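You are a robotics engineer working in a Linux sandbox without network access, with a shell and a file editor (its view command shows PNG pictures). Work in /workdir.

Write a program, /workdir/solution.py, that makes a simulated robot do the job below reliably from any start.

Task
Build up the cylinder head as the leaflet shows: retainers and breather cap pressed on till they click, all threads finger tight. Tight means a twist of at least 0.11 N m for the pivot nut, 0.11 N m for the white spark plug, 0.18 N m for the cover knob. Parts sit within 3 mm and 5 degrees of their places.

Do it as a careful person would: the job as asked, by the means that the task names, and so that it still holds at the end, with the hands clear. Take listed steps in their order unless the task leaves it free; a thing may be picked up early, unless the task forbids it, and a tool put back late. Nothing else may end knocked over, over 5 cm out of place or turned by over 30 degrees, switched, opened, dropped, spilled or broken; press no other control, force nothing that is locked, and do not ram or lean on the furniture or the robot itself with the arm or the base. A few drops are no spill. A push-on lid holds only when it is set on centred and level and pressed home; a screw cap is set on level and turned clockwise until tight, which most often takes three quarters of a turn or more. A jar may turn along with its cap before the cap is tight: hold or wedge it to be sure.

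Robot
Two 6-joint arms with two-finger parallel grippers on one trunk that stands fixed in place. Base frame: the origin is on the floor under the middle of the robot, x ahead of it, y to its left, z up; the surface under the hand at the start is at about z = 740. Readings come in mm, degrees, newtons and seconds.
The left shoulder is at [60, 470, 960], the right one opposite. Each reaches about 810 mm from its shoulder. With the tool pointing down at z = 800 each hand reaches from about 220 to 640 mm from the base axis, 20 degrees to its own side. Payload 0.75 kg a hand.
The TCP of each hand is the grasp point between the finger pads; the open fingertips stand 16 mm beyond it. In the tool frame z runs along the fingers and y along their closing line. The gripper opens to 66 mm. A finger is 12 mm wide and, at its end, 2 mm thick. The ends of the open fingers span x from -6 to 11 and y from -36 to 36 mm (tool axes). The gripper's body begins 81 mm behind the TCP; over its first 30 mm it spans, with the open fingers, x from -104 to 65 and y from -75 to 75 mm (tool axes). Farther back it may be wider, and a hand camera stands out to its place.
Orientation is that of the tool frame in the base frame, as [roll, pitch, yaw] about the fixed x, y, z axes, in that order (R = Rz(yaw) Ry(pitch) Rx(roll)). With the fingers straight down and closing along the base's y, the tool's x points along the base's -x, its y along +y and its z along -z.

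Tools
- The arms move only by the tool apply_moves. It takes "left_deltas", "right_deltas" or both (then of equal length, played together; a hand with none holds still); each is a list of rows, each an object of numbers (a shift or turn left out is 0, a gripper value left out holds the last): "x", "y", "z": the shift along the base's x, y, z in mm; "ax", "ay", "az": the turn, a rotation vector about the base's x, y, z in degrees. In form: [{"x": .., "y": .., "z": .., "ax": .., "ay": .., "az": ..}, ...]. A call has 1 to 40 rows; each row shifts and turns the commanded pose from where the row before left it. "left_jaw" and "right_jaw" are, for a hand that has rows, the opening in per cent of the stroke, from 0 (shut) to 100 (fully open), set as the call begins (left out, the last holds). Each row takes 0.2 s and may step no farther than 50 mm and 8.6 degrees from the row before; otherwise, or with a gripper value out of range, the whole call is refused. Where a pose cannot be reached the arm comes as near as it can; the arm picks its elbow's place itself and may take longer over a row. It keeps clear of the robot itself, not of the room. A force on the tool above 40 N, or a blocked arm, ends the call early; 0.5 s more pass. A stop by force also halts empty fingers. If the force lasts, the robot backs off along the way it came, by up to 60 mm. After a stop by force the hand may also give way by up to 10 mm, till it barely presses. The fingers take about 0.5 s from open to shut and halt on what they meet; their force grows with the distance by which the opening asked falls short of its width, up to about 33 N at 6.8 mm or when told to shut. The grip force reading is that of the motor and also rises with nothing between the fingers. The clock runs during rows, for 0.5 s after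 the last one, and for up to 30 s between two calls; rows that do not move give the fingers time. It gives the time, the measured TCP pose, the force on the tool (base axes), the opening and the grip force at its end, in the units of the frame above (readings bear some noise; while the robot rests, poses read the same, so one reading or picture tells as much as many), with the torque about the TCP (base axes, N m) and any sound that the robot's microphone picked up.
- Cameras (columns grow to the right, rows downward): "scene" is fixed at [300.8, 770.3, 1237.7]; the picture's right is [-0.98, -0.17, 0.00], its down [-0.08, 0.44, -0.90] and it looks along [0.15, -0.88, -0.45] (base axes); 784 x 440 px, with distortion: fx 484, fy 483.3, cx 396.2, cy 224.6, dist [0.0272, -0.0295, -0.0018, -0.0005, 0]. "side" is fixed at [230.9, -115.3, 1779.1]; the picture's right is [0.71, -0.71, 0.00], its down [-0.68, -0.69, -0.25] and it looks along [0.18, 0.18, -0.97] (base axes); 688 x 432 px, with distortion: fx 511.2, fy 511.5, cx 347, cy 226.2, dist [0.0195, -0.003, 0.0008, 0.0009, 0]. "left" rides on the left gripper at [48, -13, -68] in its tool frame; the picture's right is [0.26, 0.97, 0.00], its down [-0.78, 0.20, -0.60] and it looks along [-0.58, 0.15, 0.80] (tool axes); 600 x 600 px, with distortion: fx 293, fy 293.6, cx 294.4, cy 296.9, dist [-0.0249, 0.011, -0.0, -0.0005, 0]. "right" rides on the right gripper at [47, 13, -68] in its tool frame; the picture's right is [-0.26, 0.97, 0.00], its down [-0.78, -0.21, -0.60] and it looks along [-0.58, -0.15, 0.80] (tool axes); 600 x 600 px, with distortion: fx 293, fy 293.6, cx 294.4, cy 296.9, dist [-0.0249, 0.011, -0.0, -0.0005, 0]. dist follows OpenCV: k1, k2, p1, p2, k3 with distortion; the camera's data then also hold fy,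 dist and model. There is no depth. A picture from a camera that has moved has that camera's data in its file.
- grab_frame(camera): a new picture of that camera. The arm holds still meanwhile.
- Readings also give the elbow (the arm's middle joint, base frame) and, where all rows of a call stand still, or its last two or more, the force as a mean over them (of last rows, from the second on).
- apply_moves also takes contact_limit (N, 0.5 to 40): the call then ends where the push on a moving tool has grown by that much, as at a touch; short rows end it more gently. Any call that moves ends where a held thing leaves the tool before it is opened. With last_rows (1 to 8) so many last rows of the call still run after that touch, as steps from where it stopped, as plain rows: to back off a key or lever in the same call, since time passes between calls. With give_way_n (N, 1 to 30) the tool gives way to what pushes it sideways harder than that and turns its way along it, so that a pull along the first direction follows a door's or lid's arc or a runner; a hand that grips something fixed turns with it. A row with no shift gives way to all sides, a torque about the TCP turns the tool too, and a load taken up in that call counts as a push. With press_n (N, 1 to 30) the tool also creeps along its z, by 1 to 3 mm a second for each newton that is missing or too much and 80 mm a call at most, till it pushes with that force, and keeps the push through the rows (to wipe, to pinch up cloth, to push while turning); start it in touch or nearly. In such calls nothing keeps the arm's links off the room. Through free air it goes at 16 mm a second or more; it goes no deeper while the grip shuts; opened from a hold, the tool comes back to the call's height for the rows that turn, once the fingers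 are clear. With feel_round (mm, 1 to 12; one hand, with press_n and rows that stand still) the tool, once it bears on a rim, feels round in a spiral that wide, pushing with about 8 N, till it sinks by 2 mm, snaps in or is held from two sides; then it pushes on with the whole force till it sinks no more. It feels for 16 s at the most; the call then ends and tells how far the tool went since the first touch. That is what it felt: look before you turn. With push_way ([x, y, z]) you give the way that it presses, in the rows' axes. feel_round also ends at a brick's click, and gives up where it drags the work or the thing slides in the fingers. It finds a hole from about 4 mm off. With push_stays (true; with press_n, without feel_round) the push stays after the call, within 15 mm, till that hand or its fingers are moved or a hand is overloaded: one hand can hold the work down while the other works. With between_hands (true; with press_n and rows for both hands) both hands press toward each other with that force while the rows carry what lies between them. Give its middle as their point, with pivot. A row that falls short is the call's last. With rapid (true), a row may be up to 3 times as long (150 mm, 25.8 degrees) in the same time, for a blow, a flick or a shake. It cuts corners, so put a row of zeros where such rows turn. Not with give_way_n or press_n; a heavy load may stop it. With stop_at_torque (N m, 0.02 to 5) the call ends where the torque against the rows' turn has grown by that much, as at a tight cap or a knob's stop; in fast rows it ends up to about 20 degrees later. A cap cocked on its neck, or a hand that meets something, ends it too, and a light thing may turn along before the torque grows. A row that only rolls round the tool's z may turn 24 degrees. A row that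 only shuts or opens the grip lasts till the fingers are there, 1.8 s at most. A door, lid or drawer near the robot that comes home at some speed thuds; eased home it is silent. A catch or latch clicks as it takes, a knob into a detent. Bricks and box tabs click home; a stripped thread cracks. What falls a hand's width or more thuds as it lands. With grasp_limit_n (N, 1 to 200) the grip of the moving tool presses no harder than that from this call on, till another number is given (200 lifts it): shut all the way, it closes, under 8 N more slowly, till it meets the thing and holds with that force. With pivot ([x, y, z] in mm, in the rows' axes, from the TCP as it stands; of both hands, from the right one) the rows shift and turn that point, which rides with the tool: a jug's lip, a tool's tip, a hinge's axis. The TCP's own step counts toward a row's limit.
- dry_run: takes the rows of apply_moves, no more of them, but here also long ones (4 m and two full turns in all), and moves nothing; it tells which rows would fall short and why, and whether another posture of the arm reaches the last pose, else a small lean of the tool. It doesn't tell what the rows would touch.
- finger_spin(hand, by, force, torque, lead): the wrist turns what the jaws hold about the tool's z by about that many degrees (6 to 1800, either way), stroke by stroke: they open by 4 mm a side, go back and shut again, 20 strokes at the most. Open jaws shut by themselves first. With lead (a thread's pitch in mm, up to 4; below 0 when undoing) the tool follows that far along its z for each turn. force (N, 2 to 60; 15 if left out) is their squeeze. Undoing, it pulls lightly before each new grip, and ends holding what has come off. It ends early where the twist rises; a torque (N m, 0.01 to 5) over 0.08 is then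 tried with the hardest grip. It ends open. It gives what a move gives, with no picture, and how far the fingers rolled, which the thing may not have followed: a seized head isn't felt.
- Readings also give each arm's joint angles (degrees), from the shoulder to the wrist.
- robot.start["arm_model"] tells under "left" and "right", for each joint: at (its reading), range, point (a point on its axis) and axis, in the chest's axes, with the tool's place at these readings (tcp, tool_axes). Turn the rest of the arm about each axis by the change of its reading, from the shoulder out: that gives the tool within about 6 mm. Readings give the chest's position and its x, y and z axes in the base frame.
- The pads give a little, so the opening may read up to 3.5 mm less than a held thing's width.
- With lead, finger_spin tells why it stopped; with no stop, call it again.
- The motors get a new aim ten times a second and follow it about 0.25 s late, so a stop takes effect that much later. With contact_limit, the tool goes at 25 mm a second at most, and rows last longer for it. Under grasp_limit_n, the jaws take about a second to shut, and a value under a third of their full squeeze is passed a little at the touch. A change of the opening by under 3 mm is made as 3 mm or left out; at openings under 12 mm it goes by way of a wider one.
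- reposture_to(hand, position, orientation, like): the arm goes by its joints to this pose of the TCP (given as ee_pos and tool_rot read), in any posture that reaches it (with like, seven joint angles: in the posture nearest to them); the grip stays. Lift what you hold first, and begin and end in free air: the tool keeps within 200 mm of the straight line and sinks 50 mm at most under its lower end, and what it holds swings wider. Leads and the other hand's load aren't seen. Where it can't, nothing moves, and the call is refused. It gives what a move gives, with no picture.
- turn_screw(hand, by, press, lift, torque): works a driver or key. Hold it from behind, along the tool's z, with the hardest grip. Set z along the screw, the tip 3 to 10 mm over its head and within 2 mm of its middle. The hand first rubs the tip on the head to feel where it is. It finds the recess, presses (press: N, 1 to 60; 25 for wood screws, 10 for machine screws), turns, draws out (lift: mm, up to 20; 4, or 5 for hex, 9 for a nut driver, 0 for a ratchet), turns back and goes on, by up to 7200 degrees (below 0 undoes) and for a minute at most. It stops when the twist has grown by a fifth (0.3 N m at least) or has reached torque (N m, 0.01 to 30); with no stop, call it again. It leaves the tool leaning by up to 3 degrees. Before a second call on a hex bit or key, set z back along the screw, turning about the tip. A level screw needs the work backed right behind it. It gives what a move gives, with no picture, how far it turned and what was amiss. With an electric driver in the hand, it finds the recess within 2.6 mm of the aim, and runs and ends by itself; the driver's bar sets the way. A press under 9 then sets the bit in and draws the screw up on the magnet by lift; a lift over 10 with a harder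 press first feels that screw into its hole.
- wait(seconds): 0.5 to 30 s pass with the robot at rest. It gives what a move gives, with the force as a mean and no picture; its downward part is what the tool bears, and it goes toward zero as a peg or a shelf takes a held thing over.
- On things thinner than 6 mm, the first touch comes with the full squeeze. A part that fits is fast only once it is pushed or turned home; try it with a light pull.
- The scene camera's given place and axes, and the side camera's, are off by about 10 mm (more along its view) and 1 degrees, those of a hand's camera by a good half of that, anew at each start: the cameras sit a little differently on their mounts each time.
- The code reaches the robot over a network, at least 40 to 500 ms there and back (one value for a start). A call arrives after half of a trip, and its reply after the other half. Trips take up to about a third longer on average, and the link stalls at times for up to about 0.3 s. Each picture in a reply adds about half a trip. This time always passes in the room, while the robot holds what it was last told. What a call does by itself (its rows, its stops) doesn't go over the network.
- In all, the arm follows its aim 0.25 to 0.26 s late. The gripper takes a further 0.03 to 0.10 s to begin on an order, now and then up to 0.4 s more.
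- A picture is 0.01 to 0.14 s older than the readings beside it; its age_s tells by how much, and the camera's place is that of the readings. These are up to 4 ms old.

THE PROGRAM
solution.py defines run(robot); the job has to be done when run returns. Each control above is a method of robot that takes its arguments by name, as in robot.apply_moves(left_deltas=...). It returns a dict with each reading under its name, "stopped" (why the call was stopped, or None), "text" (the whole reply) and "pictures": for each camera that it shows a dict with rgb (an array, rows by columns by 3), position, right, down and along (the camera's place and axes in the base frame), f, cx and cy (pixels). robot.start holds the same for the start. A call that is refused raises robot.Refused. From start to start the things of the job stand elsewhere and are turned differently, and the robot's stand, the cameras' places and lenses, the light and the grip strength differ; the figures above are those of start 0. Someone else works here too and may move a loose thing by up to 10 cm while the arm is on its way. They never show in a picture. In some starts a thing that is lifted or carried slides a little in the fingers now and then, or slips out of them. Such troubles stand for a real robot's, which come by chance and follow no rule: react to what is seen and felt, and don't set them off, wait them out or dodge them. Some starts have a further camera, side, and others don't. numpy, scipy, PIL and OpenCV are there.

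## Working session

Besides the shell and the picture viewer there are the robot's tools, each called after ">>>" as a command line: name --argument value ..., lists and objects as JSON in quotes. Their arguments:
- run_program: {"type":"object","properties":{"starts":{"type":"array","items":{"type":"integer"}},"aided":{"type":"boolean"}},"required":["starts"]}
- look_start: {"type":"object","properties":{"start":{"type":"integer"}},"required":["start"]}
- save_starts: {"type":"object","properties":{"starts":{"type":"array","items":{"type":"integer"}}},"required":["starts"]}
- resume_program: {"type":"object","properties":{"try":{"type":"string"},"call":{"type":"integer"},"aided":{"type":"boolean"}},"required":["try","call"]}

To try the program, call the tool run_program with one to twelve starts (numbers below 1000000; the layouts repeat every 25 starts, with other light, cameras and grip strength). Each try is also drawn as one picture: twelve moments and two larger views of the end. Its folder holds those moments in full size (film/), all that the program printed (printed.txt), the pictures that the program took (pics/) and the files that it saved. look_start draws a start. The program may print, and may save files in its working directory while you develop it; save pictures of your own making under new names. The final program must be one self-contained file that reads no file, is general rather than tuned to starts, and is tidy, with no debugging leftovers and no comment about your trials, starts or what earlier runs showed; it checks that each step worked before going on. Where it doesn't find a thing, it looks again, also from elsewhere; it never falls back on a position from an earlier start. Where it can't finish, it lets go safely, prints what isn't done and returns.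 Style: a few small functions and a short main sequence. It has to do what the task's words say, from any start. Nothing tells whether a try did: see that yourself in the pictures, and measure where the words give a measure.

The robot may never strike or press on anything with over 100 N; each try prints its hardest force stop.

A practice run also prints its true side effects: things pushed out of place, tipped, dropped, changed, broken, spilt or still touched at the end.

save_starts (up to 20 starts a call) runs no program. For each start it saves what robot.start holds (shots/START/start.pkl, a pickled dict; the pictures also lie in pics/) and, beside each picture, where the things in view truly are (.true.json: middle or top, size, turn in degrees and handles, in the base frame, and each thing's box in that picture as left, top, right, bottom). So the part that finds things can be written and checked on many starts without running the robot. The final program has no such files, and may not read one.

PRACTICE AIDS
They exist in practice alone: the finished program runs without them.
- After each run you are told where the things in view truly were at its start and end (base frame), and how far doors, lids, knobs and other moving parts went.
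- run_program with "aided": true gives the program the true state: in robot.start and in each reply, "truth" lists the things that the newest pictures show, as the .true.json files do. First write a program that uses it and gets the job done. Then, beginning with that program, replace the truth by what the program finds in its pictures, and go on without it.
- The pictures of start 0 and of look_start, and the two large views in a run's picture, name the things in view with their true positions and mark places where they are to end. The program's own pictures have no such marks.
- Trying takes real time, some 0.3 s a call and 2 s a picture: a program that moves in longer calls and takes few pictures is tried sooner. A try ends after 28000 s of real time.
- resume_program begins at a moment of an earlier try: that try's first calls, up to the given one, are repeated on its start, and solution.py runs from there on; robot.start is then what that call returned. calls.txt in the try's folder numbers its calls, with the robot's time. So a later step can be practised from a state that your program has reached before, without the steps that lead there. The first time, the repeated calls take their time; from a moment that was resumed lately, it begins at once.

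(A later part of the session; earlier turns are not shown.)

```bash
cd /workdir; cat src/find.py
```

```text
from parts import *

# ---------------------------------------------------------------- finding things

BOARD_COLOUR = np.float32([0.5, 0.72, 0.637])
SHEET = pose((0, 0, -BOARD_THICK), np.c_[-Y, (0.5, 0, 0.866), (-0.866, 0, 0.5)])
SHEET_REDS = np.vstack([ring(9, 0, (-36, 66), 8), ring(8, 0, (83, 147), 8), ring(16, 0, (121, 55), 12)])
SHEET_EDGES = Shape([prism(plate((420, 300), 0, -2, (0, 152)), 0)], [plate((69, 67), 0, 0, (121, 48))], step=4)
STAND = np.vstack([apply(SHEET, SHEET_EDGES.corners), plate((1, 440), 0, -BOARD_THICK, (190, 0))])


def depth_map(picture, solids):
    """For each pixel its ray, and how deep in the picture that meets one of the solids."""
    height, width = picture.rgb.shape[:2]
    grid = np.float32(np.mgrid[1.5:width:4, 1.5:height:4].T)
    matrix = np.vstack([np.c_[np.diag(picture.focal), picture.centre], Z])
    flat = cv2.undistortPoints(grid.reshape(-1, 1, 2), matrix, picture.dist)[:, 0]
    rays = np.c_[flat, np.ones(len(flat))] @ picture.pose[:3, :3].T
    depth = np.min([entry(solid, picture.pose[:3, 3], rays) for solid in solids] + [np.full(len(rays), 3000)], 0)
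    return (cv2.resize(np.float32(a).reshape(*grid.shape[:2], -1), (width, height)) for a in (rays, depth))


def ground(picture, rays):
    """Masks of the pixels that should show bare board and bare table."""
    eye = picture.pose[:3, 3]
    reach = [(eye[2] - z) / np.maximum(-rays[..., 2], 1e-3) for z in (0, -BOARD_THICK)]
    top, low = ((np.abs(eye[:2] + rays[..., :2] * t[..., None] - BOARD_MIDDLE) - np.divide(BOARD_SIZE, 2)).max(2) for t in reach)
    free = cv2.erode(np.uint8(picture.depth > reach[0] - 1), np.ones((3, 3))) > 0
    return free & (top < -1), free & (top > 1) & (low > 1) & (low < 170) & (picture.depth < reach[1] + 5)


def log_colour(picture, board):
    """Colour in logarithms, balanced on the board's green."""
    rgb = cv2.GaussianBlur(np.float32(picture.rgb), (0, 0), 1) + 4
    green = rgb[..., 1] > 1.2 * rgb[..., 0]
    green &= board if (green & board).sum() > 500 else green
    return np.log(rgb * BOARD_COLOUR / (np.median(rgb[green], 0) if green.any() else 150 * BOARD_COLOUR))


def study(picture, solids):
    """Note, for each pixel, how far off the known things are and how much it looks like each of the parts' colours."""
    rays, picture.depth = depth_map(picture, solids + picture.hands)
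    board, table = ground(picture, rays)
    colour = log_colour(picture, board)
    red, blue = colour[..., 0] - colour[..., 1], colour[..., 2] - colour[..., 1]
    odd = colour - board[..., None] * np.log(BOARD_COLOUR)
    off_hue = np.hypot(odd[..., 0] - odd[..., 1], odd[..., 2] - odd[..., 1])
    bare, light = board | table, 0
    for blur, spread in ((75, 1.0), (37, 0.3), (25, 0.15)):
        weight = np.float32(bare * np.exp(-(off_hue / 0.12) ** 2 - ((odd[..., 1] - light) / spread) ** 2))
        total, count = (cv2.blur(cv2.blur(a, (blur, blur)), (blur, blur)) for a in (weight * odd[..., 1], weight))
        light = (total + 0.01 * light) / (count + 0.01)
    shade = colour[..., 1] - light
    glare = board & (unit(rays)[..., 2] < -0.93) & (np.hypot(red, blue) < 0.17) & (shade < 0.25)
    maps = [cv2.dilate((blue - 0.17) / 0.1, np.ones((3, 3))), np.minimum((-blue - 0.3) / 0.12, (0.27 - red) / 0.07),
            np.min([(red - 0.19) / 0.06, (0.45 - red) / 0.06, (-blue - 0.18) / 0.08], 0), (red - 0.42) / 0.2,
            np.where(glare & (shade > -0.75), 0.4, bare * np.minimum((-shade - 0.65) / 0.25, (0.28 - np.abs(red - 0.03)) / 0.08)),
            bare * np.minimum((shade - np.where(board, -0.2, 0.03)) / 0.1, (0.22 - np.hypot(red, blue)) / 0.08)]
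    unusual = np.maximum(off_hue / 0.12, np.abs(odd[..., 1] - light) / 0.17) - 1
    maps.append(bare * np.maximum(np.minimum(unusual, -np.max(maps[YELLOW:BLACK], 0)), -0.6))
    picture.tints = np.clip(maps, -1, 1).astype(np.float16)
    picture.tints[:WHITE, picture.rgb.min(2) > 235] = 0


def hide(picture, solids):
    """Take what these solids cover out of a studied picture."""
    _, depth = depth_map(picture, solids)
    covered = cv2.dilate(np.uint8(depth < picture.depth), np.ones((3, 3))) > 0
    picture.depth = np.minimum(picture.depth, depth)
    picture.tints[:, covered] = np.minimum(picture.tints[:, covered], 0)


def spot(picture, points):
    """Pixels of points in the camera's frame, their rows and columns, and whether nothing known hides them."""
    uv = picture.pixels(points)
    u, v = (np.clip(np.rint(uv[..., k]).astype(int), 0, picture.rgb.shape[1 - k] - 1) for k in (0, 1))
    inside = (np.abs(uv[..., 0] - u) < 1) & (np.abs(uv[..., 1] - v) < 1) & (points[..., 2] > 15)
    return uv, v, u, inside & (points[..., 2] < picture.depth[v, u] + 4)


def find_leaflet(pictures):
    """The pose of the leaflet's foot, from its red drawings; None where they don't show."""
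    frames = np.array([pose((x, y, 0), turn(yaw * Z)) for x in range(140, 271, 10) for y in range(-200, 201, 10) for yaw in range(-18, 19, 3)])
    score = 0
    for picture in pictures:
        _, v, u, seen = spot(picture, apply_each(inv(picture.pose) @ frames @ SHEET, SHEET_REDS))
        score = score + (seen * np.float32(picture.tints[RED, v, u])).mean(1)

    def place(x):
        return frames[score.argmax()] @ nudge((8 * x[0], 8 * x[1], 0, 0, 0, 3 * x[2]))

    x, _, _ = fit([(p, SHEET_EDGES) for p in pictures], lambda x: [inv(p.pose) @ place(x) @ SHEET for p in pictures], np.zeros(3), (14, 8, 4))
    return place(x) if score.max() > 0.4 else None


def resting(kind, places, turns):
    """Poses with the part's middle over each place, set down on what is there, and by how much each would rock."""
    frames = np.tile(np.eye(4), (len(places), 1, 1))
    frames[:, :3, :3] = turns
    frames[:, :3, 3] = np.c_[places, np.zeros(len(places))] - turns @ kind.middle
    points = apply_each(frames, kind.hull)
    gap = points[..., 2] - floor_height(points)
    frames[:, 2, 3] -= gap.min(1)
    gap -= gap.min(1, keepdims=True)
    lever = points[..., :2] - apply_each(frames, kind.middle + [kind.weight * Z])[..., :2]
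    rock = np.max([np.where(lever @ way[:2] > -1, gap, 99).min(1) for way in ring(1, 0, sides=6)], 0)
    return frames, rock


def settled(kind, frame):
    """The pose into which a part falls from this one, on flat ground."""
    up = frame[2, :3]
    ups = [(like[:3, :3] @ rest[2]) for like in kind.alike(np.eye(4)) for rest in kind.rests]
    near = max(ups, key=lambda other: other @ up)
    rotation = frame[:3, :3] @ turn(unit(np.cross(near, up)) * angle(near, up))
    return resting(kind, apply(frame, kind.middle)[None, :2], rotation[None])[0][0]


def likeness(picture, kind, frames, blur):
    """For each pose the evidence in a picture, from -1 to 1, and how much of the part would show."""
    views, skin, rows = inv(picture.pose) @ frames, kind.sketch.skin, kind.sketch.rows
    eyes = inv(views)[:, :3, 3]

    def facing(points, normals):
        return eyes @ normals.T - (points * normals).sum(1)

    def mean(values, weights):
        return np.bincount(n, values * weights, len(frames)) / (np.bincount(n, weights, len(frames)) + 1e-9)

    area = facing(skin[:, :3], skin[:, 3:6])
    n, k = np.nonzero(area > 0)
    _, v, u, seen = spot(picture, apply_each(views, skin[:, :3])[n, k])
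    colour, shown = (mean(seen * a, area[n, k]) for a in (picture.tints[kind.tints[skin[k, 6].astype(int)], v, u], 1))
    f1, f2 = (facing(rows[:, :3], rows[:, i:i + 3]) > 0 for i in (6, 9))
    n, k = np.nonzero((f1 != f2) | (f1 & (rows[:, 12] != Shape.SMOOTH)))
    points, ways = np.einsum("nij,nkj->kni", views[n, :3, :3], rows[k, :6].reshape(-1, 2, 3))
    uv, _, _, seen = spot(picture, points + views[n, :3, 3])
    miss = picture.misfit(uv, picture.pixels(points + ways + views[n, :3, 3]) - uv)
    scale = 1.5 + blur * picture.focal[0] / views[n, 2, 3].clip(30)
    return (colour + mean(seen * (1 - 2 * np.minimum(miss / scale, 1)), rows[k, 13])) / 2, shown


def evidence(pictures, kind, frames, blur):
    """Mean likeness over the pictures, in which the nearer count more."""
    total, weight = 0, 0.4
    for picture in pictures:
        near = 150 / np.maximum(norm(frames[:, :3, 3] - picture.pose[:3, 3], axis=1), 120)
        like, shown = likeness(picture, kind, frames, blur)
        total, weight = total + near * like, weight + near * shown
    return total / weight


def sightings(pictures, kind, middle, reach):
    """Places round a middle where, seen from above, the colours lie as the part's would; best first."""
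    grid = np.dstack(np.meshgrid(*[np.arange(m - r, m + r + 1, 2.0) for m, r in zip(middle, reach)], indexing="ij"))
    points = np.dstack([grid, floor_height(grid) + min(kind.breadth / 2.5, 30)])
    total, count = 0, 0.4
    for picture in pictures:
        _, v, u, seen = spot(picture, apply(inv(picture.pose), points))
        total, count = total + seen * np.float32(picture.tints[:, v, u]), count + seen
    votes, skin, half, score = np.float32(total / count), kind.shape.skin, int(kind.size / 4) + 1, -1
    for yaw in range(0, 360, 15):
        cells = np.rint((skin[:, :3] - kind.middle) @ (turn(yaw * Z) @ kind.rests[0])[:2].T / 2).astype(int) + half
        stamps = np.zeros((len(votes), 2 * half + 1, 2 * half + 1), np.float32)
        stamps[kind.tints[skin[:, 6].astype(int)], cells[:, 0], cells[:, 1]] = 1
        score = np.maximum(score, sum(cv2.filter2D(votes[k], -1, stamps[k] / stamps.sum(), borderType=cv2.BORDER_CONSTANT) for k in set(kind.tints)))
    peaks = (score >= cv2.dilate(score, np.ones((9, 9)))) & (score > 0.03)
    found = []
    for place in grid[peaks][np.argsort(-score[peaks])]:
        if all(norm(place - other) > kind.size / 6 + 10 for other in found):
            found.append(place)
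    return found


def best_views(pictures, point, count=3):
    def worth(picture):
        points = apply(inv(picture.pose), point + ring(12, 3, sides=8))
        return spot(picture, points)[3].mean() / norm(points[0])

    return [picture for picture in sorted(pictures, key=worth, reverse=True)[:count] if worth(picture) > 0]


def climb(pictures, kind, places, turns, blurs, keep):
    """Random hill climbing from each of these poses, of which fewer go on at each stage."""
    rng, propped = np.random.default_rng(0), 25 if kind.size > 45 else 7
    for blur, count in zip(blurs, keep):
        tries = max(5, 200 // len(places))
        kin = np.repeat(np.arange(len(places)), tries)
        shake = blur * rng.normal(size=(len(kin), 5)) * rng.choice((0, 0.3, 1), (len(kin), 5))
        shake[::tries] = 0
        places, turns = places[kin] + 0.7 * shake[:, :2], Rotation.from_rotvec(shake[:, 2:] * 3 / kind.size) * turns[kin]
        frames, rock = resting(kind, places, turns.as_matrix())
        usual = np.abs(frames[:, 2, 2] - kind.rests[0][2, 2]) < 0.4
        score = evidence(pictures, kind, frames, blur) - np.minimum(rock / (propped + 10 * blur), 3 / propped) + 0.04 * usual
        best = score.reshape(-1, tries).argmax(1) + np.arange(0, len(kin), tries)
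        best = best[np.argsort(-score[best])[:count]]
        places, turns = places[best], turns[best]
    return score[best[0]], frames[best[0]]


def match(pictures, kind, place):
    """The evidence for the part lying about there, and its likeliest pose."""
    pictures = best_views(pictures, np.r_[place, floor_height(place) + 5])
    leans = (0, 0.35, -0.35) if np.ptp(floor_height(place + ring(kind.size / 2, 0)[:, :2])) else (0,)
    turns = Rotation.from_matrix([turn(yaw * Z) @ turn(np.degrees(lean) * np.cross(Z, rest @ kind.long) + 0) @ rest
                                  for rest in kind.rests for lean in leans for yaw in range(0, 360, 20)])
    places = np.tile(place, (len(turns), 1))
    score, frame = climb(pictures, kind, places, turns, np.geomspace(2 + kind.size / 25, 1, 6), (40, 24, 12, 6, 3, 1))
    return compare(pictures, kind, frame) if score > -0.1 else (score, frame)


def compare(pictures, kind, frame):
    """The likeliest of a pose and those that look much like it: end for end, or rolled over."""
    if kind in (COVER, GASKET):
        changes = [turn(yaw * Z) for yaw in range(0, 360, 90)]
    else:
        rolls = range(0, 360, 90) if kind.turns < 3 else range(0, 360 // kind.turns, 20)
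        changes = [turn(flip * Y) @ turn(roll * kind.long) for flip in (0, 180) for roll in rolls]
    shifts = np.outer(np.array([0, -1, 1]) * min(kind.size / 6, 10), frame[:3, :3] @ kind.long)
    places = np.repeat(apply(frame, kind.middle) + shifts, len(changes), 0)[:, :2]
    turns = Rotation.from_matrix(np.tile(frame[:3, :3] @ changes, (len(shifts), 1, 1)))
    return climb(pictures, kind, places, turns, (2.5, 2, 1.4, 1, 0.6), (12, 6, 3, 2, 1))


def filled(picture):
    """A picture that shows only the springs, as solid blots."""
    colour, blots = log_colour(picture, False), np.zeros_like(picture.rgb)
    blue = cv2.morphologyEx(np.uint8(colour[..., 2] - colour[..., 1] > 0.2), cv2.MORPH_OPEN, np.ones((2, 2)))
    for outline in cv2.findContours(cv2.morphologyEx(blue, cv2.MORPH_CLOSE, np.ones((9, 9))), cv2.RETR_EXTERNAL, cv2.CHAIN_APPROX_SIMPLE)[0]:
        cv2.fillConvexPoly(blots, cv2.convexHull(outline), (200, 200, 200))
    return picture.repainted(blots)


def refit(kind, frame, pictures, spread, axes=None, wide=False):
    """A pose near `frame` fitted to the pictures' edges, and the share of them that were found.

    How large the part seems tells little of how far off it is, so its scale is left free.
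    """
    middle = pose(kind.middle)
    axes = pose(apply(frame, kind.middle)) if axes is None else axes
    views, x = [(filled(picture) if kind.coiled else picture, kind.shape) for picture in pictures], np.zeros(7)

    def at(x):
        return axes @ nudge(x[:6] * spread) @ inv(axes) @ frame

    def place(x):
        scaled = at(x) @ middle @ pose(rotation=np.eye(3) * (1 + x[6] * min(0.05, 1.5 / kind.size))) @ inv(middle)
        return [inv(picture.pose) @ scaled for picture in pictures]

    if wide:
        x = search(views, place, x, np.geomspace(25, 3, 9))
    x, _, share = fit(views, place, x, (8, 5, 3, 2))
    return kind.nearest(at(x), frame), share


def track(kind, frame, pictures, spread, leeway, usual=0.75, axes=None):
    """Like refit; but where less than the usual share is found, the part may have shifted by the leeway. Tells whether it has."""
    near = refit(kind, frame, pictures, spread, axes)
    far = refit(kind, frame, pictures, leeway, axes, wide=True) if near[1] < usual - 0.1 else near
    return (*far, True) if far[1] > max(near[1] + 0.1 / len(pictures), 0.5) else (*near, False)


def polish(kind, frame, pictures):
    """Like refit, for a resting part; one that stands on flat ground is set dead level."""
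    axis = frame[:3, 2]
    up = Z if kind is ROCKER else Z * np.sign(axis[2])
    level = angle(axis, up) < 14 and (kind is GASKET or not np.ptp(floor_height(apply(frame, kind.hull))))
    if level:
        frame = about(apply(frame, kind.middle), unit(np.cross(axis, up)) * angle(axis, up)) @ frame
    for _ in range(2):
        frame = resting(kind, apply(frame, kind.middle)[None, :2], frame[None, :3, :3])[0][0]
        frame, share = refit(kind, frame, pictures, (2, 2, 0.1, 0.05, 0.05, 8) if level else (2, 2, 0.3, 3, 3, 5))
    if kind.turns > 6 and not level:
        frame = frame @ pose(rotation=turn(bearing(frame[2, :2]) * Z))
    return frame, share


def decide(kind, frame, pictures):
    """The best of a pose and its twins, each polished."""
    centre = kind.shape.skin[:, :3].mean(0)
    fits = [polish(kind, frame @ about(centre, 180 * axis), pictures) for axis in (0 * X, *kind.twins)]
    return max(fits, key=lambda found: sum(picture.support(kind.shape, inv(picture.pose) @ found[0]) for picture in pictures))


def overlap(a, b):
    """Whether two (kind, pose) take up the same room."""
    return any((depth_outside(moved(k1.shape.solids, f1), apply(f2, k2.sketch.skin[:, :3])) < 2).mean() > 0.25
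               for (k1, f1), (k2, f2) in ((a, b), (b, a)))


def allot(leads, wanted):
    """Of the (evidence, kind, pose) leads those that fit together best, at most as many of each kind as are wanted."""
    if not leads:
        return []
    rows = [[lead[1] is kind for lead in leads] for kind in wanted]
    clashes = [np.isin(np.arange(len(leads)), pair) for pair in itertools.combinations(range(len(leads)), 2)
               if overlap(leads[pair[0]][1:], leads[pair[1]][1:])]
    limits = LinearConstraint(np.array(rows + clashes, float), 0, [*wanted.values()] + [1] * len(clashes))
    worth = [score * kind.size ** 0.25 for score, kind, _ in leads]
    chosen = milp(-np.array(worth), constraints=limits, integrality=1, bounds=(0, 1)).x > 0.5
    return sorted(itertools.compress(leads, chosen), key=lambda lead: -lead[0])


class Scene:
    """What stands where, as far as it is known."""

    GROUPS = [COVER], [GASKET], [SPRING, NUT, CAP], [KNOB, PLUG, ROCKER, RETAINER, ROD]
    LOOKALIKES = {NUT: CAP, RETAINER: KNOB}

    def __init__(self, deck):
        self.fixtures, self.parts, self.refuted = fixtures(), parts_list(), []
        self.table, self.tub, self.deck, self.stand = TABLE, TUB, deck, STAND * (1, 1.6, 1) + 170 * X
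        self.home, self.leaflet_found = np.eye(4), False    # home: where the board stood at first

    @property
    def furniture(self):
        return [faces(corners) for corners in (self.table, self.tub, self.deck)]

    @property
    def leaflet(self):
        return faces(self.stand)

    def follow(self, motion):
        """The board has made this motion; what touches the table has stayed behind."""
        back = inv(motion)
        self.home, self.refuted = back @ self.home, []
        self.table, self.tub, self.deck, self.stand = (apply(back, corners) for corners in (self.table, self.tub, self.deck, self.stand))
        for part in self.parts:
            if part.pose is not None and part.kind.lowest(part.pose) < 3 - BOARD_THICK:
                part.pose, part.sure = settled(part.kind, back @ part.pose), False

    def relief(self, *but):
        bodies = [body for part in self.parts if part not in but for body in part.bodies()]
        return Relief([*self.fixtures.bodies, self.tub, self.deck, self.stand, *bodies])

    def part_solids(self, *but):
        return [solid for part in self.parts if part not in but for solid in part.solids()]

    def obstacles(self, *but):
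        return [*self.fixtures.solids, *self.furniture, self.leaflet, *self.part_solids(*but)]

    def screen(self, picture, part):
        """Note in a picture all that may hide this part."""
        picture.blind = moved(picture.hands + self.obstacles(part), inv(picture.pose))

    def take_in(self, cover):
        """Once the cover is on, the cameras go by it, and what goes into it follows it."""
        self.fixtures, cover.fixture = fixtures(cover.bodies(), [apply(cover.pose, rim) for rim in cover.kind.rims]), True
        for part in self.parts[self.parts.index(cover) + 1:]:
            part.goal = pose((cover.pose @ inv(cover.goal) @ part.goal)[:3, 3])

    def place_leaflet(self, pictures):
        for picture in pictures:
            picture.blind = moved(picture.hands + self.fixtures.solids, inv(picture.pose))
            study(picture, self.fixtures.solids + self.furniture)
        found = find_leaflet(pictures)
        if found is not None:
            self.stand, self.leaflet_found = apply(found, STAND), True

    def leads(self, kind, pictures, places, least):
        """Evidence, kind and pose for each place at which such a part may lie."""
        for place in places:
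            score, frame = match(pictures, kind, place)
            middle = apply(frame, kind.middle)
            if score > 0 and (floor_height(middle) >= 0 or middle[0] > self.table[:, 0].min()):
                frame, share = decide(kind, frame, best_views(pictures, middle))
                doubts = sum(other is kind and norm(middle - where) < 15 for other, where in self.refuted)
                doubts += 2 * (self.leaflet_found and depth_outside([self.leaflet], apply(frame, kind.hull)).min() < -7)
                note("lead", kind, frame, score, share)  # dev
                score = (score + 0.4 * (share - 0.7)) * 0.6 ** doubts
                if score > least:
                    yield score, kind, frame

    def locate(self, parts, pictures, middle=(20, 0), reach=(240, 450), hints=(), least=0.02):
        """Look for these parts in the pictures; one that isn't there is left without a pose."""
        for part in parts:
            part.lose()
        for picture in pictures:
            study(picture, [*self.fixtures.solids, *self.furniture, self.leaflet])
            hide(picture, self.part_solids())
            self.screen(picture, None)
        for group in self.GROUPS:
            wanted, leads = Counter(part.kind for part in parts if part.kind in group), []
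            for kind, count in wanted.items():
                places = sightings(pictures, kind, middle, reach)[:2 if hints else 4 + count]
                leads += self.leads(kind, pictures, [*hints, *places], least)
            for score, kind, frame in allot(leads, wanted):
                part = next(part for part in parts if part.kind is kind and part.pose is None)
                part.pose = frame
                part.score = score  # dev
                for picture in pictures:
                    hide(picture, part.solids())

    def shows(self, part, picture, frame, share):
        """Whether a fit that found this share of the edges is borne out by the picture's colours and clearer edges."""
        study(picture, self.obstacles(part))
        like, shown = likeness(picture, part.kind, frame[None], 1)
        return share + 2 * like[0] / max(shown[0], 0.1) > 0.5

    def refute(self, part):
        """What was taken for this part may be something else."""
        part.lose()
        self.refuted.append((part.kind, part.last_seen))

    def relocate(self, part, pictures, reach, hints=()):
        """Look for a part round where it was last seen, minding that a lookalike may be what lies there."""
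        part.lose()
        rivals = {other: other.pose for other in self.parts
                  if other.kind is self.LOOKALIKES.get(part.kind) and not other.perched and not other.sure}
        self.locate([part, *rivals], pictures, part.last_seen[:2], (reach, reach), hints, least=0.12)
        for other, former in rivals.items():
            other.pose = other.pose if part.pose is None and other.pose is not None else former

    def confirm(self, part, picture):
        """Check in a close picture that the part lies where and how it was believed to."""
        kind, former = part.kind, part.pose
        if part.perched or part.sure:
            sink, rock = (0.3, 1) if part.perched else (0.1, 0.3)
            part.pose, share, _ = track(kind, former, [picture], (1, 1, sink, rock, rock, 3), (5, 5, 12 * sink, 8 * rock, 8 * rock, 15))
            if not self.shows(part, picture, part.pose, share):
                self.refute(part)
        else:
            self.relocate(part, [picture], 20 + kind.size / 2, [part.middle()[:2]])
            part.sure = part.pose is not None and norm(turn_vector(inv(former) @ kind.nearest(part.pose, former))) < 35
            if not part.sure:
                part.lose()
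        return part.pose is not None
```

```bash
cd /workdir; cat src/arm.py
```

```text
from find import *

# ---------------------------------------------------------------- moving and looking

SLACK = np.array([0.22, 0.6, 0.42, 0.08, 0.05, 0.17])
STIFFNESS = np.array([43, 265, 227, 10, 37, 10])
JOG = np.array([0, 0, 0, 0, 0, 3])  # a brief roll makes the arm take up the smallest of steps
PAD = np.array([3.5, 0, 10])


class Setback(Exception):
    """A step went otherwise than planned."""


def sag(q):
    return np.array([0, -norm(forward(q)[:2, 3]) / 445, -0.6 * np.sin(np.radians(q[1] + q[2])), 0, 0, 0])


def slab(profile, half_width):
    return np.array([(x, y, z) for x, z in profile for y in (-half_width, half_width)], float)


HOUSING = Shape([slab([(-19, -81), (19, -81), (-19, -106), (19, -106)], 76),
                 slab([(19, -84), (54, -81), (65, -92), (54, -103), (19, -100)], 26),
                 slab([(-32, -100), (32, -100), (-32, -225), (32, -225)], 32),
                 slab([(-32, -122), (-102, -104), (-120, -132), (-32, -160)], 27)], step=9)
BODY = np.vstack([HOUSING.corners, HOUSING.rows[:, :3], HOUSING.skin[HOUSING.skin[:, 5] > -0.5, :3]])
FINGER_RINGS = np.array([fingers(0, length)[0][4:] for length in (0, 0.15, 0.3, 0.5, 0.75, 1, 1.3, 1.6, 1.9, 2.2)])
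FINGER = np.vstack([*FINGER_RINGS, *(FINGER_RINGS + np.roll(FINGER_RINGS, 1, 1)) / 2])


def finger_points(gap):
    """Points all over both fingers, tips first, for one gap or for each of several."""
    one = FINGER + np.multiply.outer(gap, [Y / 2])
    return np.stack([one, one * (1, -1, 1)], -2).reshape(*np.shape(gap), -1, 3)


def away(tool):
    """The steepest way up that passes between the fingers."""
    return unit(Z - tool[2, 1] * tool[:3, 1])


def raised(q, rise):
    """Joints with the wrist that much higher, and drawn in where the reach ends."""
    tool = forward(q)
    wrist = tool[:3, 3] - HAND * tool[:3, 2] + rise * Z
    out = norm(wrist[:2])
    wrist[:2] *= min(out - 0.25 * rise, np.sqrt(max(590 ** 2 - wrist[2] ** 2, 0))) / out
    high = inverse(pose(wrist + HAND * tool[:3, 2], tool[:3, :3]))
    return np.r_[high[:3], q[3], np.clip(q[4] + (q - high)[1:3].sum() * (abs(q[3]) < 45), *LIMITS[4]), q[5]]


def rows_needed(first, last):
    """How many even steps of the joints keep each step of the tool within a row's limits."""
    marks = [forward(q) for q in np.linspace(first, last, 7)]
    ways = [inv(a) @ b for a, b in zip(marks, marks[1:])]
    return max(np.abs(last - first).sum() / 14, *(6 * max(norm(way[:3, 3]) / 38, norm(turn_vector(way)) / 6.8) for way in ways))


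class Arm:
    """One arm and its camera. Poses are in the work frame; `hold` is that of the held part in the tool's."""

    def __init__(self, robot, side):
        self.robot, self.side, start = robot, side, robot.start
        self.shoulder = np.round(np.add(start["chest position"], start["arm_model"][side]["point"][1]))
        self.held, self.parked, self.clicks, self.whim, self.sight = None, False, 0, np.zeros(6), 1
        self.read(start)
        self.aim, self.bias, self.command = self.q, np.zeros(6), None
        self.mount = inv(pose(self.shoulder) @ forward(self.q)) @ Picture(start["pictures"][side]).pose

    def set_out(self, work, scene, mate):
        self.scene, self.mate, self.cal = scene, mate, Calibration(pose(-self.shoulder) @ work, self.mount)
        self.anchor()

    def read(self, reply):
        roll, pitch, yaw = reply[self.side + "_tool_rot"]
        q = inverse(pose(reply[self.side + "_ee_pos"] - self.shoulder, turn(yaw * Z) @ turn(pitch * Y) @ turn(roll * X)))
        told = np.array(reply[self.side + "_joint angles"])[[0, 1, 3, 4, 5, 6]]
        told = told * ((-1, 1, 1, -1, 1, -1) if self.side == "left" else 1)
        self.q = told if np.abs(q - told).max() > 0.5 else q
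        self.gap, self.reply = reply[self.side + "_finger_gap"], reply
        self.listen(reply)

    def listen(self, reply):
        heard = str(reply.get("heard"))
        self.clicks += heard.count("snap") + heard.count("click") - heard.count("pop")

    @property
    def tool(self):
        return self.cal.tool(self.q)

    @property
    def load(self):
        """The pose of the held part."""
        return self.tool @ self.hold

    def bodies(self):
        """The corners of the fingers, the pieces of the hand and the forearm."""
        tool, upper = self.tool, self.cal.base() @ pose(rotation=turn(self.q[0] * Z) @ turn((self.q[1] + BEND) * Y))
        forearm = np.vstack([post(38, -38, 38, sides=6) + end for end in (apply(upper, UPPER * Z), apply(tool, -HAND * Z))])
        return [apply(tool, corners) for corners in (*fingers(self.gap, 2.2, 0.5), *HOUSING.bodies)] + [forearm]

    def joints(self, tools):
        """The readings at which the tool truly has these poses."""
        return inverse(inv(self.cal.base()) @ tools) - self.cal.offset()

    def call(self, name, **arguments):
        try:
            self.read(getattr(self.robot, name)(**arguments))
        except self.robot.Refused as refusal:
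            raise Setback(str(refusal)) from None
        return self.reply["stopped"]

    def anchor(self):
        """Moves are relative to a commanded pose that no reading shows; this sets it to a known one."""
        self.aim, self.command = self.q, forward(self.q + sag(self.q) + self.bias)
        turns = Rotation.from_matrix(self.command[:3, :3]).as_euler("xyz", degrees=True)
        self.call("reposture_to", hand=self.side, position=list(self.command[:3, 3] + self.shoulder),
                  orientation=list(turns), like=self.reply[self.side + "_joint angles"])

    def move(self, path, pace=1.0, pause=0, rest=1, jaw=None, push=np.zeros(6), learn=0.4, **options):
        """Run through joint targets, leading each joint by its friction's slack, and at last by `push`.

        The share `learn` of what the joints then fall short is put down to sag and not to a touch.
        """
        start, here, aims = self.q, self.q, [self.aim]
        for n, q in enumerate(path):
            q = q + push * (n == len(path) - 1)
            first, last = aims[-1], q + np.sign(q - here) * (np.abs(q - here) > 0.04) * SLACK
            count = int(rows_needed(first, last) / pace) + 1
            aims += [first + (last - first) * (k + 1) / count for k in range(count)]
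            here = q
        if len(path) and np.abs(aims[-1] - aims[-2]).max() < 2 and learn:
            aims.insert(-1, aims[-1] + JOG)
        poses = [self.command] + [forward(q + sag(q) + self.bias) for q in aims[1:]]
        steps = [np.r_[(b - a)[:3, 3], turn_vector(b @ inv(a))] for a, b in zip(poses, poses[1:])]
        rows = [{}] * pause + [dict(zip(("x", "y", "z", "ax", "ay", "az"), map(float, row))) for row in steps] + [{}] * rest
        if jaw is not None:
            options[self.side + "_jaw"] = float(np.clip(100 * jaw / STROKE, 0, 100))
        if pace > 1:
            options["rapid"] = True
        for k in range(0, len(rows), 40):
            if stop := self.call("apply_moves", **{self.side + "_deltas": rows[k:k + 40]}, **options):
                self.anchor()
                raise Setback(stop)
        self.aim, self.command = aims[-1], poses[-1]
        stirred = np.where(np.abs(self.q - start) > 0.05, 1, 0.5)
        self.bias = np.clip(self.bias + learn * stirred * np.clip(here - self.q, -1, 1), -1, 1)

    def grip(self, gap):
        self.move([], rest=3, jaw=gap, learn=0)

    def relax(self):
        """Stop pressing on whatever the hand touches."""
        if (np.abs(self.aim - self.q) - SLACK).max() > 0.3:
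            self.move([self.q], learn=0)

    def lean_on(self, force, point):
        """How far each joint must be aimed beyond its place for a point of the tool to push with this force."""
        here = apply(self.tool, point)
        levers = [(apply(self.cal.tool(self.q + np.degrees(1e-3) * e), point) - here) for e in np.eye(6)]
        return np.degrees(np.array(levers) @ force / STIFFNESS)

    def steer(self, goal, point=PAD, leeway=1.0):
        """Joint targets that bring a point of the tool to its place, sparing the large, sticky joints."""
        def miss(q):
            tool = self.cal.tool(q)
            return np.r_[apply(tool, point) - apply(goal, point), turn_vector(tool @ inv(goal))] / (0.2, 0.2, leeway / 2, 0.6, 0.6, 0.6)

        exact, options = self.through([goal], point)[0], []
        rate = np.transpose([(miss(exact + 0.1 * e) - miss(exact)) * 10 for e in np.eye(6)])
        for large in itertools.product((False, True), repeat=3):
            free = np.r_[large, True, True, True]
            q = np.where(free, exact, self.q)
            q[free] -= np.linalg.solve(rate[:, free].T @ rate[:, free] + np.eye(free.sum()) / 4, rate[:, free].T @ rate @ (q - exact))
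            options.append((norm(rate @ (q - exact)) ** 2 + free @ (5, 2, 8, 0, 0, 0), q))
        return min(options, key=lambda option: option[0])[1]

    def through(self, tools, point=PAD):
        """Joint targets for these poses; where a joint ends or would swing round, the tool leans a little about the point."""
        def miss(q):
            now = self.cal.tool(q)
            return np.r_[apply(now - tool, point), turn_vector(now @ inv(tool)), (q - path[-1]) / 25]

        path = [self.q.clip(*LIMITS.T)]
        for tool, q in zip(tools, self.joints(np.array(tools))):
            if not allowed(q) or np.abs(q - path[-1]).max() > 50:
                q = least_squares(miss, path[-1], bounds=LIMITS.T, max_nfev=30).x
                if norm(miss(q)[:6]) > 6:
                    raise Setback("a pose is out of reach")
            path.append(q)
        return np.array(path[1:])

    def line(self, goal):
        """Joint targets along the straight way to a pose."""
        start = self.tool
        shift, spin = (goal - start)[:3, 3], turn_vector(goal @ inv(start))
        count = int(max(norm(shift) / 20, norm(spin) / 6)) + 1
        return self.through([pose(start[:3, 3] + t * shift, turn(t * spin) @ start[:3, :3]) for t in np.arange(1, count + 1) / count])

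    def reach(self, goal, point=PAD, leeway=1.0, **options):
        """Go straight to a pose, with care for where that point of the tool ends."""
        self.move([*self.line(goal)[:-1], self.steer(goal, point, leeway)], **options)

    def rise(self, height):
        """Up from the work, making sure that the hand does get there."""
        goal = lifted(self.tool, height, Z if self.held else away(self.tool))
        for _ in range(3):
            self.move(self.line(goal) if allowed(self.joints(goal)) else [raised(self.q, height)], learn=0)
            if (goal - self.tool)[2, 3] < 8:
                return
        raise Setback("the hand does not come free")

    def travel(self, goal, jaw=None):
        """Go to joint angles by the lowest way that keeps clear of the room and of the other arm."""
        points = np.vstack([BODY, finger_points(round(self.gap)), finger_points(round(jaw or self.gap))])
        if self.held:
            points = np.vstack([points, apply(self.hold, self.held.kind.hull)])
        solids = self.scene.obstacles(self.held) + [faces(body) for body in self.mate.bodies()]

        def room(q):
            return depth_outside(solids, apply(self.cal.tool(q), points)).min()

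        for caution in (1, 0.4, 0.1):
            if room(self.q) < 5 / caution:
                self.rise(40)
            need = caution * max(1, min(22, room(self.q) - 3, room(goal) - 3))
            for up, down in sorted(itertools.product((0, 40, 80, 130, 190, 260), repeat=2), key=sum):
                path = [raised(self.q, up)] * (up > 0) + [raised(goal, down)] * (down > 0) + [goal]
                legs = zip([self.q] + path, path)
                if all(room(a + t * (b - a)) > need for a, b in legs for t in np.linspace(1, 0, int(np.abs(b - a).max() / 2) + 2)):
                    return self.move(path, jaw=jaw, rest=2, learn=0.2)
        raise Setback("there is no free way")

    def park(self):
        self.travel(np.array([-10 * np.sign(self.shoulder[1]), -25, 125, 0, 70, 0]))
        self.parked = True

    def wake(self):
        self.cal.loosen(2 * self.parked)
        self.parked = False

    def snap(self):
        reply = self.robot.grab_frame(camera=self.side)
        picture = Picture(reply["pictures"][self.side])
        self.listen(reply)
        q = inverse(pose(-self.shoulder) @ picture.pose @ inv(self.mount))
        if np.abs(q - self.q).max() < 2:
            self.q = q
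        self.cal.travel(self.q)
        return picture

    def orient(self, picture):
        """Correct the calibration from the fixtures in a picture; where they fit poorly, the board may have shifted."""
        def frame_of(state):
            return inv(self.cal.tool(self.q, state) @ self.cal.seat(state))

        loose = copy.copy(self.cal)
        self.cal.loosen(0.1)
        share = self.cal.learn(picture, self.scene.fixtures, frame_of)
        if share < np.clip(self.sight - 0.08, 0.5, 0.65):
            loose.loosen(8)
            if (other := loose.learn(picture, self.scene.fixtures, frame_of)) > max(0.62, share + 0.1):
                self.cal, share = loose, other
        self.sight = picture.share = share

    def frame(self, picture):
        """Note in a picture where the camera and the hands are."""
        if self.held:
            self.held.pose = self.load
        bodies = self.bodies()[:2] + ([] if self.mate.parked else self.mate.bodies())
        picture.pose, picture.hands = self.tool @ self.cal.seat(), [faces(body) for body in bodies]

    def look(self, part=None, fit_fingers=False):
        """A picture for seeing that part; its pose is fitted to the fixtures in it."""
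        picture = self.snap()
        if fit_fingers:
            self.cal.learn(picture, finger_outline(self.gap), lambda state: inv(self.cal.seat(state)), 0.82)
        self.frame(picture)
        picture.blind = moved(picture.hands + self.scene.part_solids(), inv(picture.pose))
        self.orient(picture)
        self.frame(picture)
        self.scene.screen(picture, part)
        note("look", self, picture, part)  # dev
        return picture

    def looks(self, part):
        """That picture, and the other hand's too if it is watching."""
        pictures = [arm.look(part) for arm in (self, self.mate) if not arm.parked]
        return pictures[:1] + [picture for picture in pictures[1:] if picture.share > 0.5]
```

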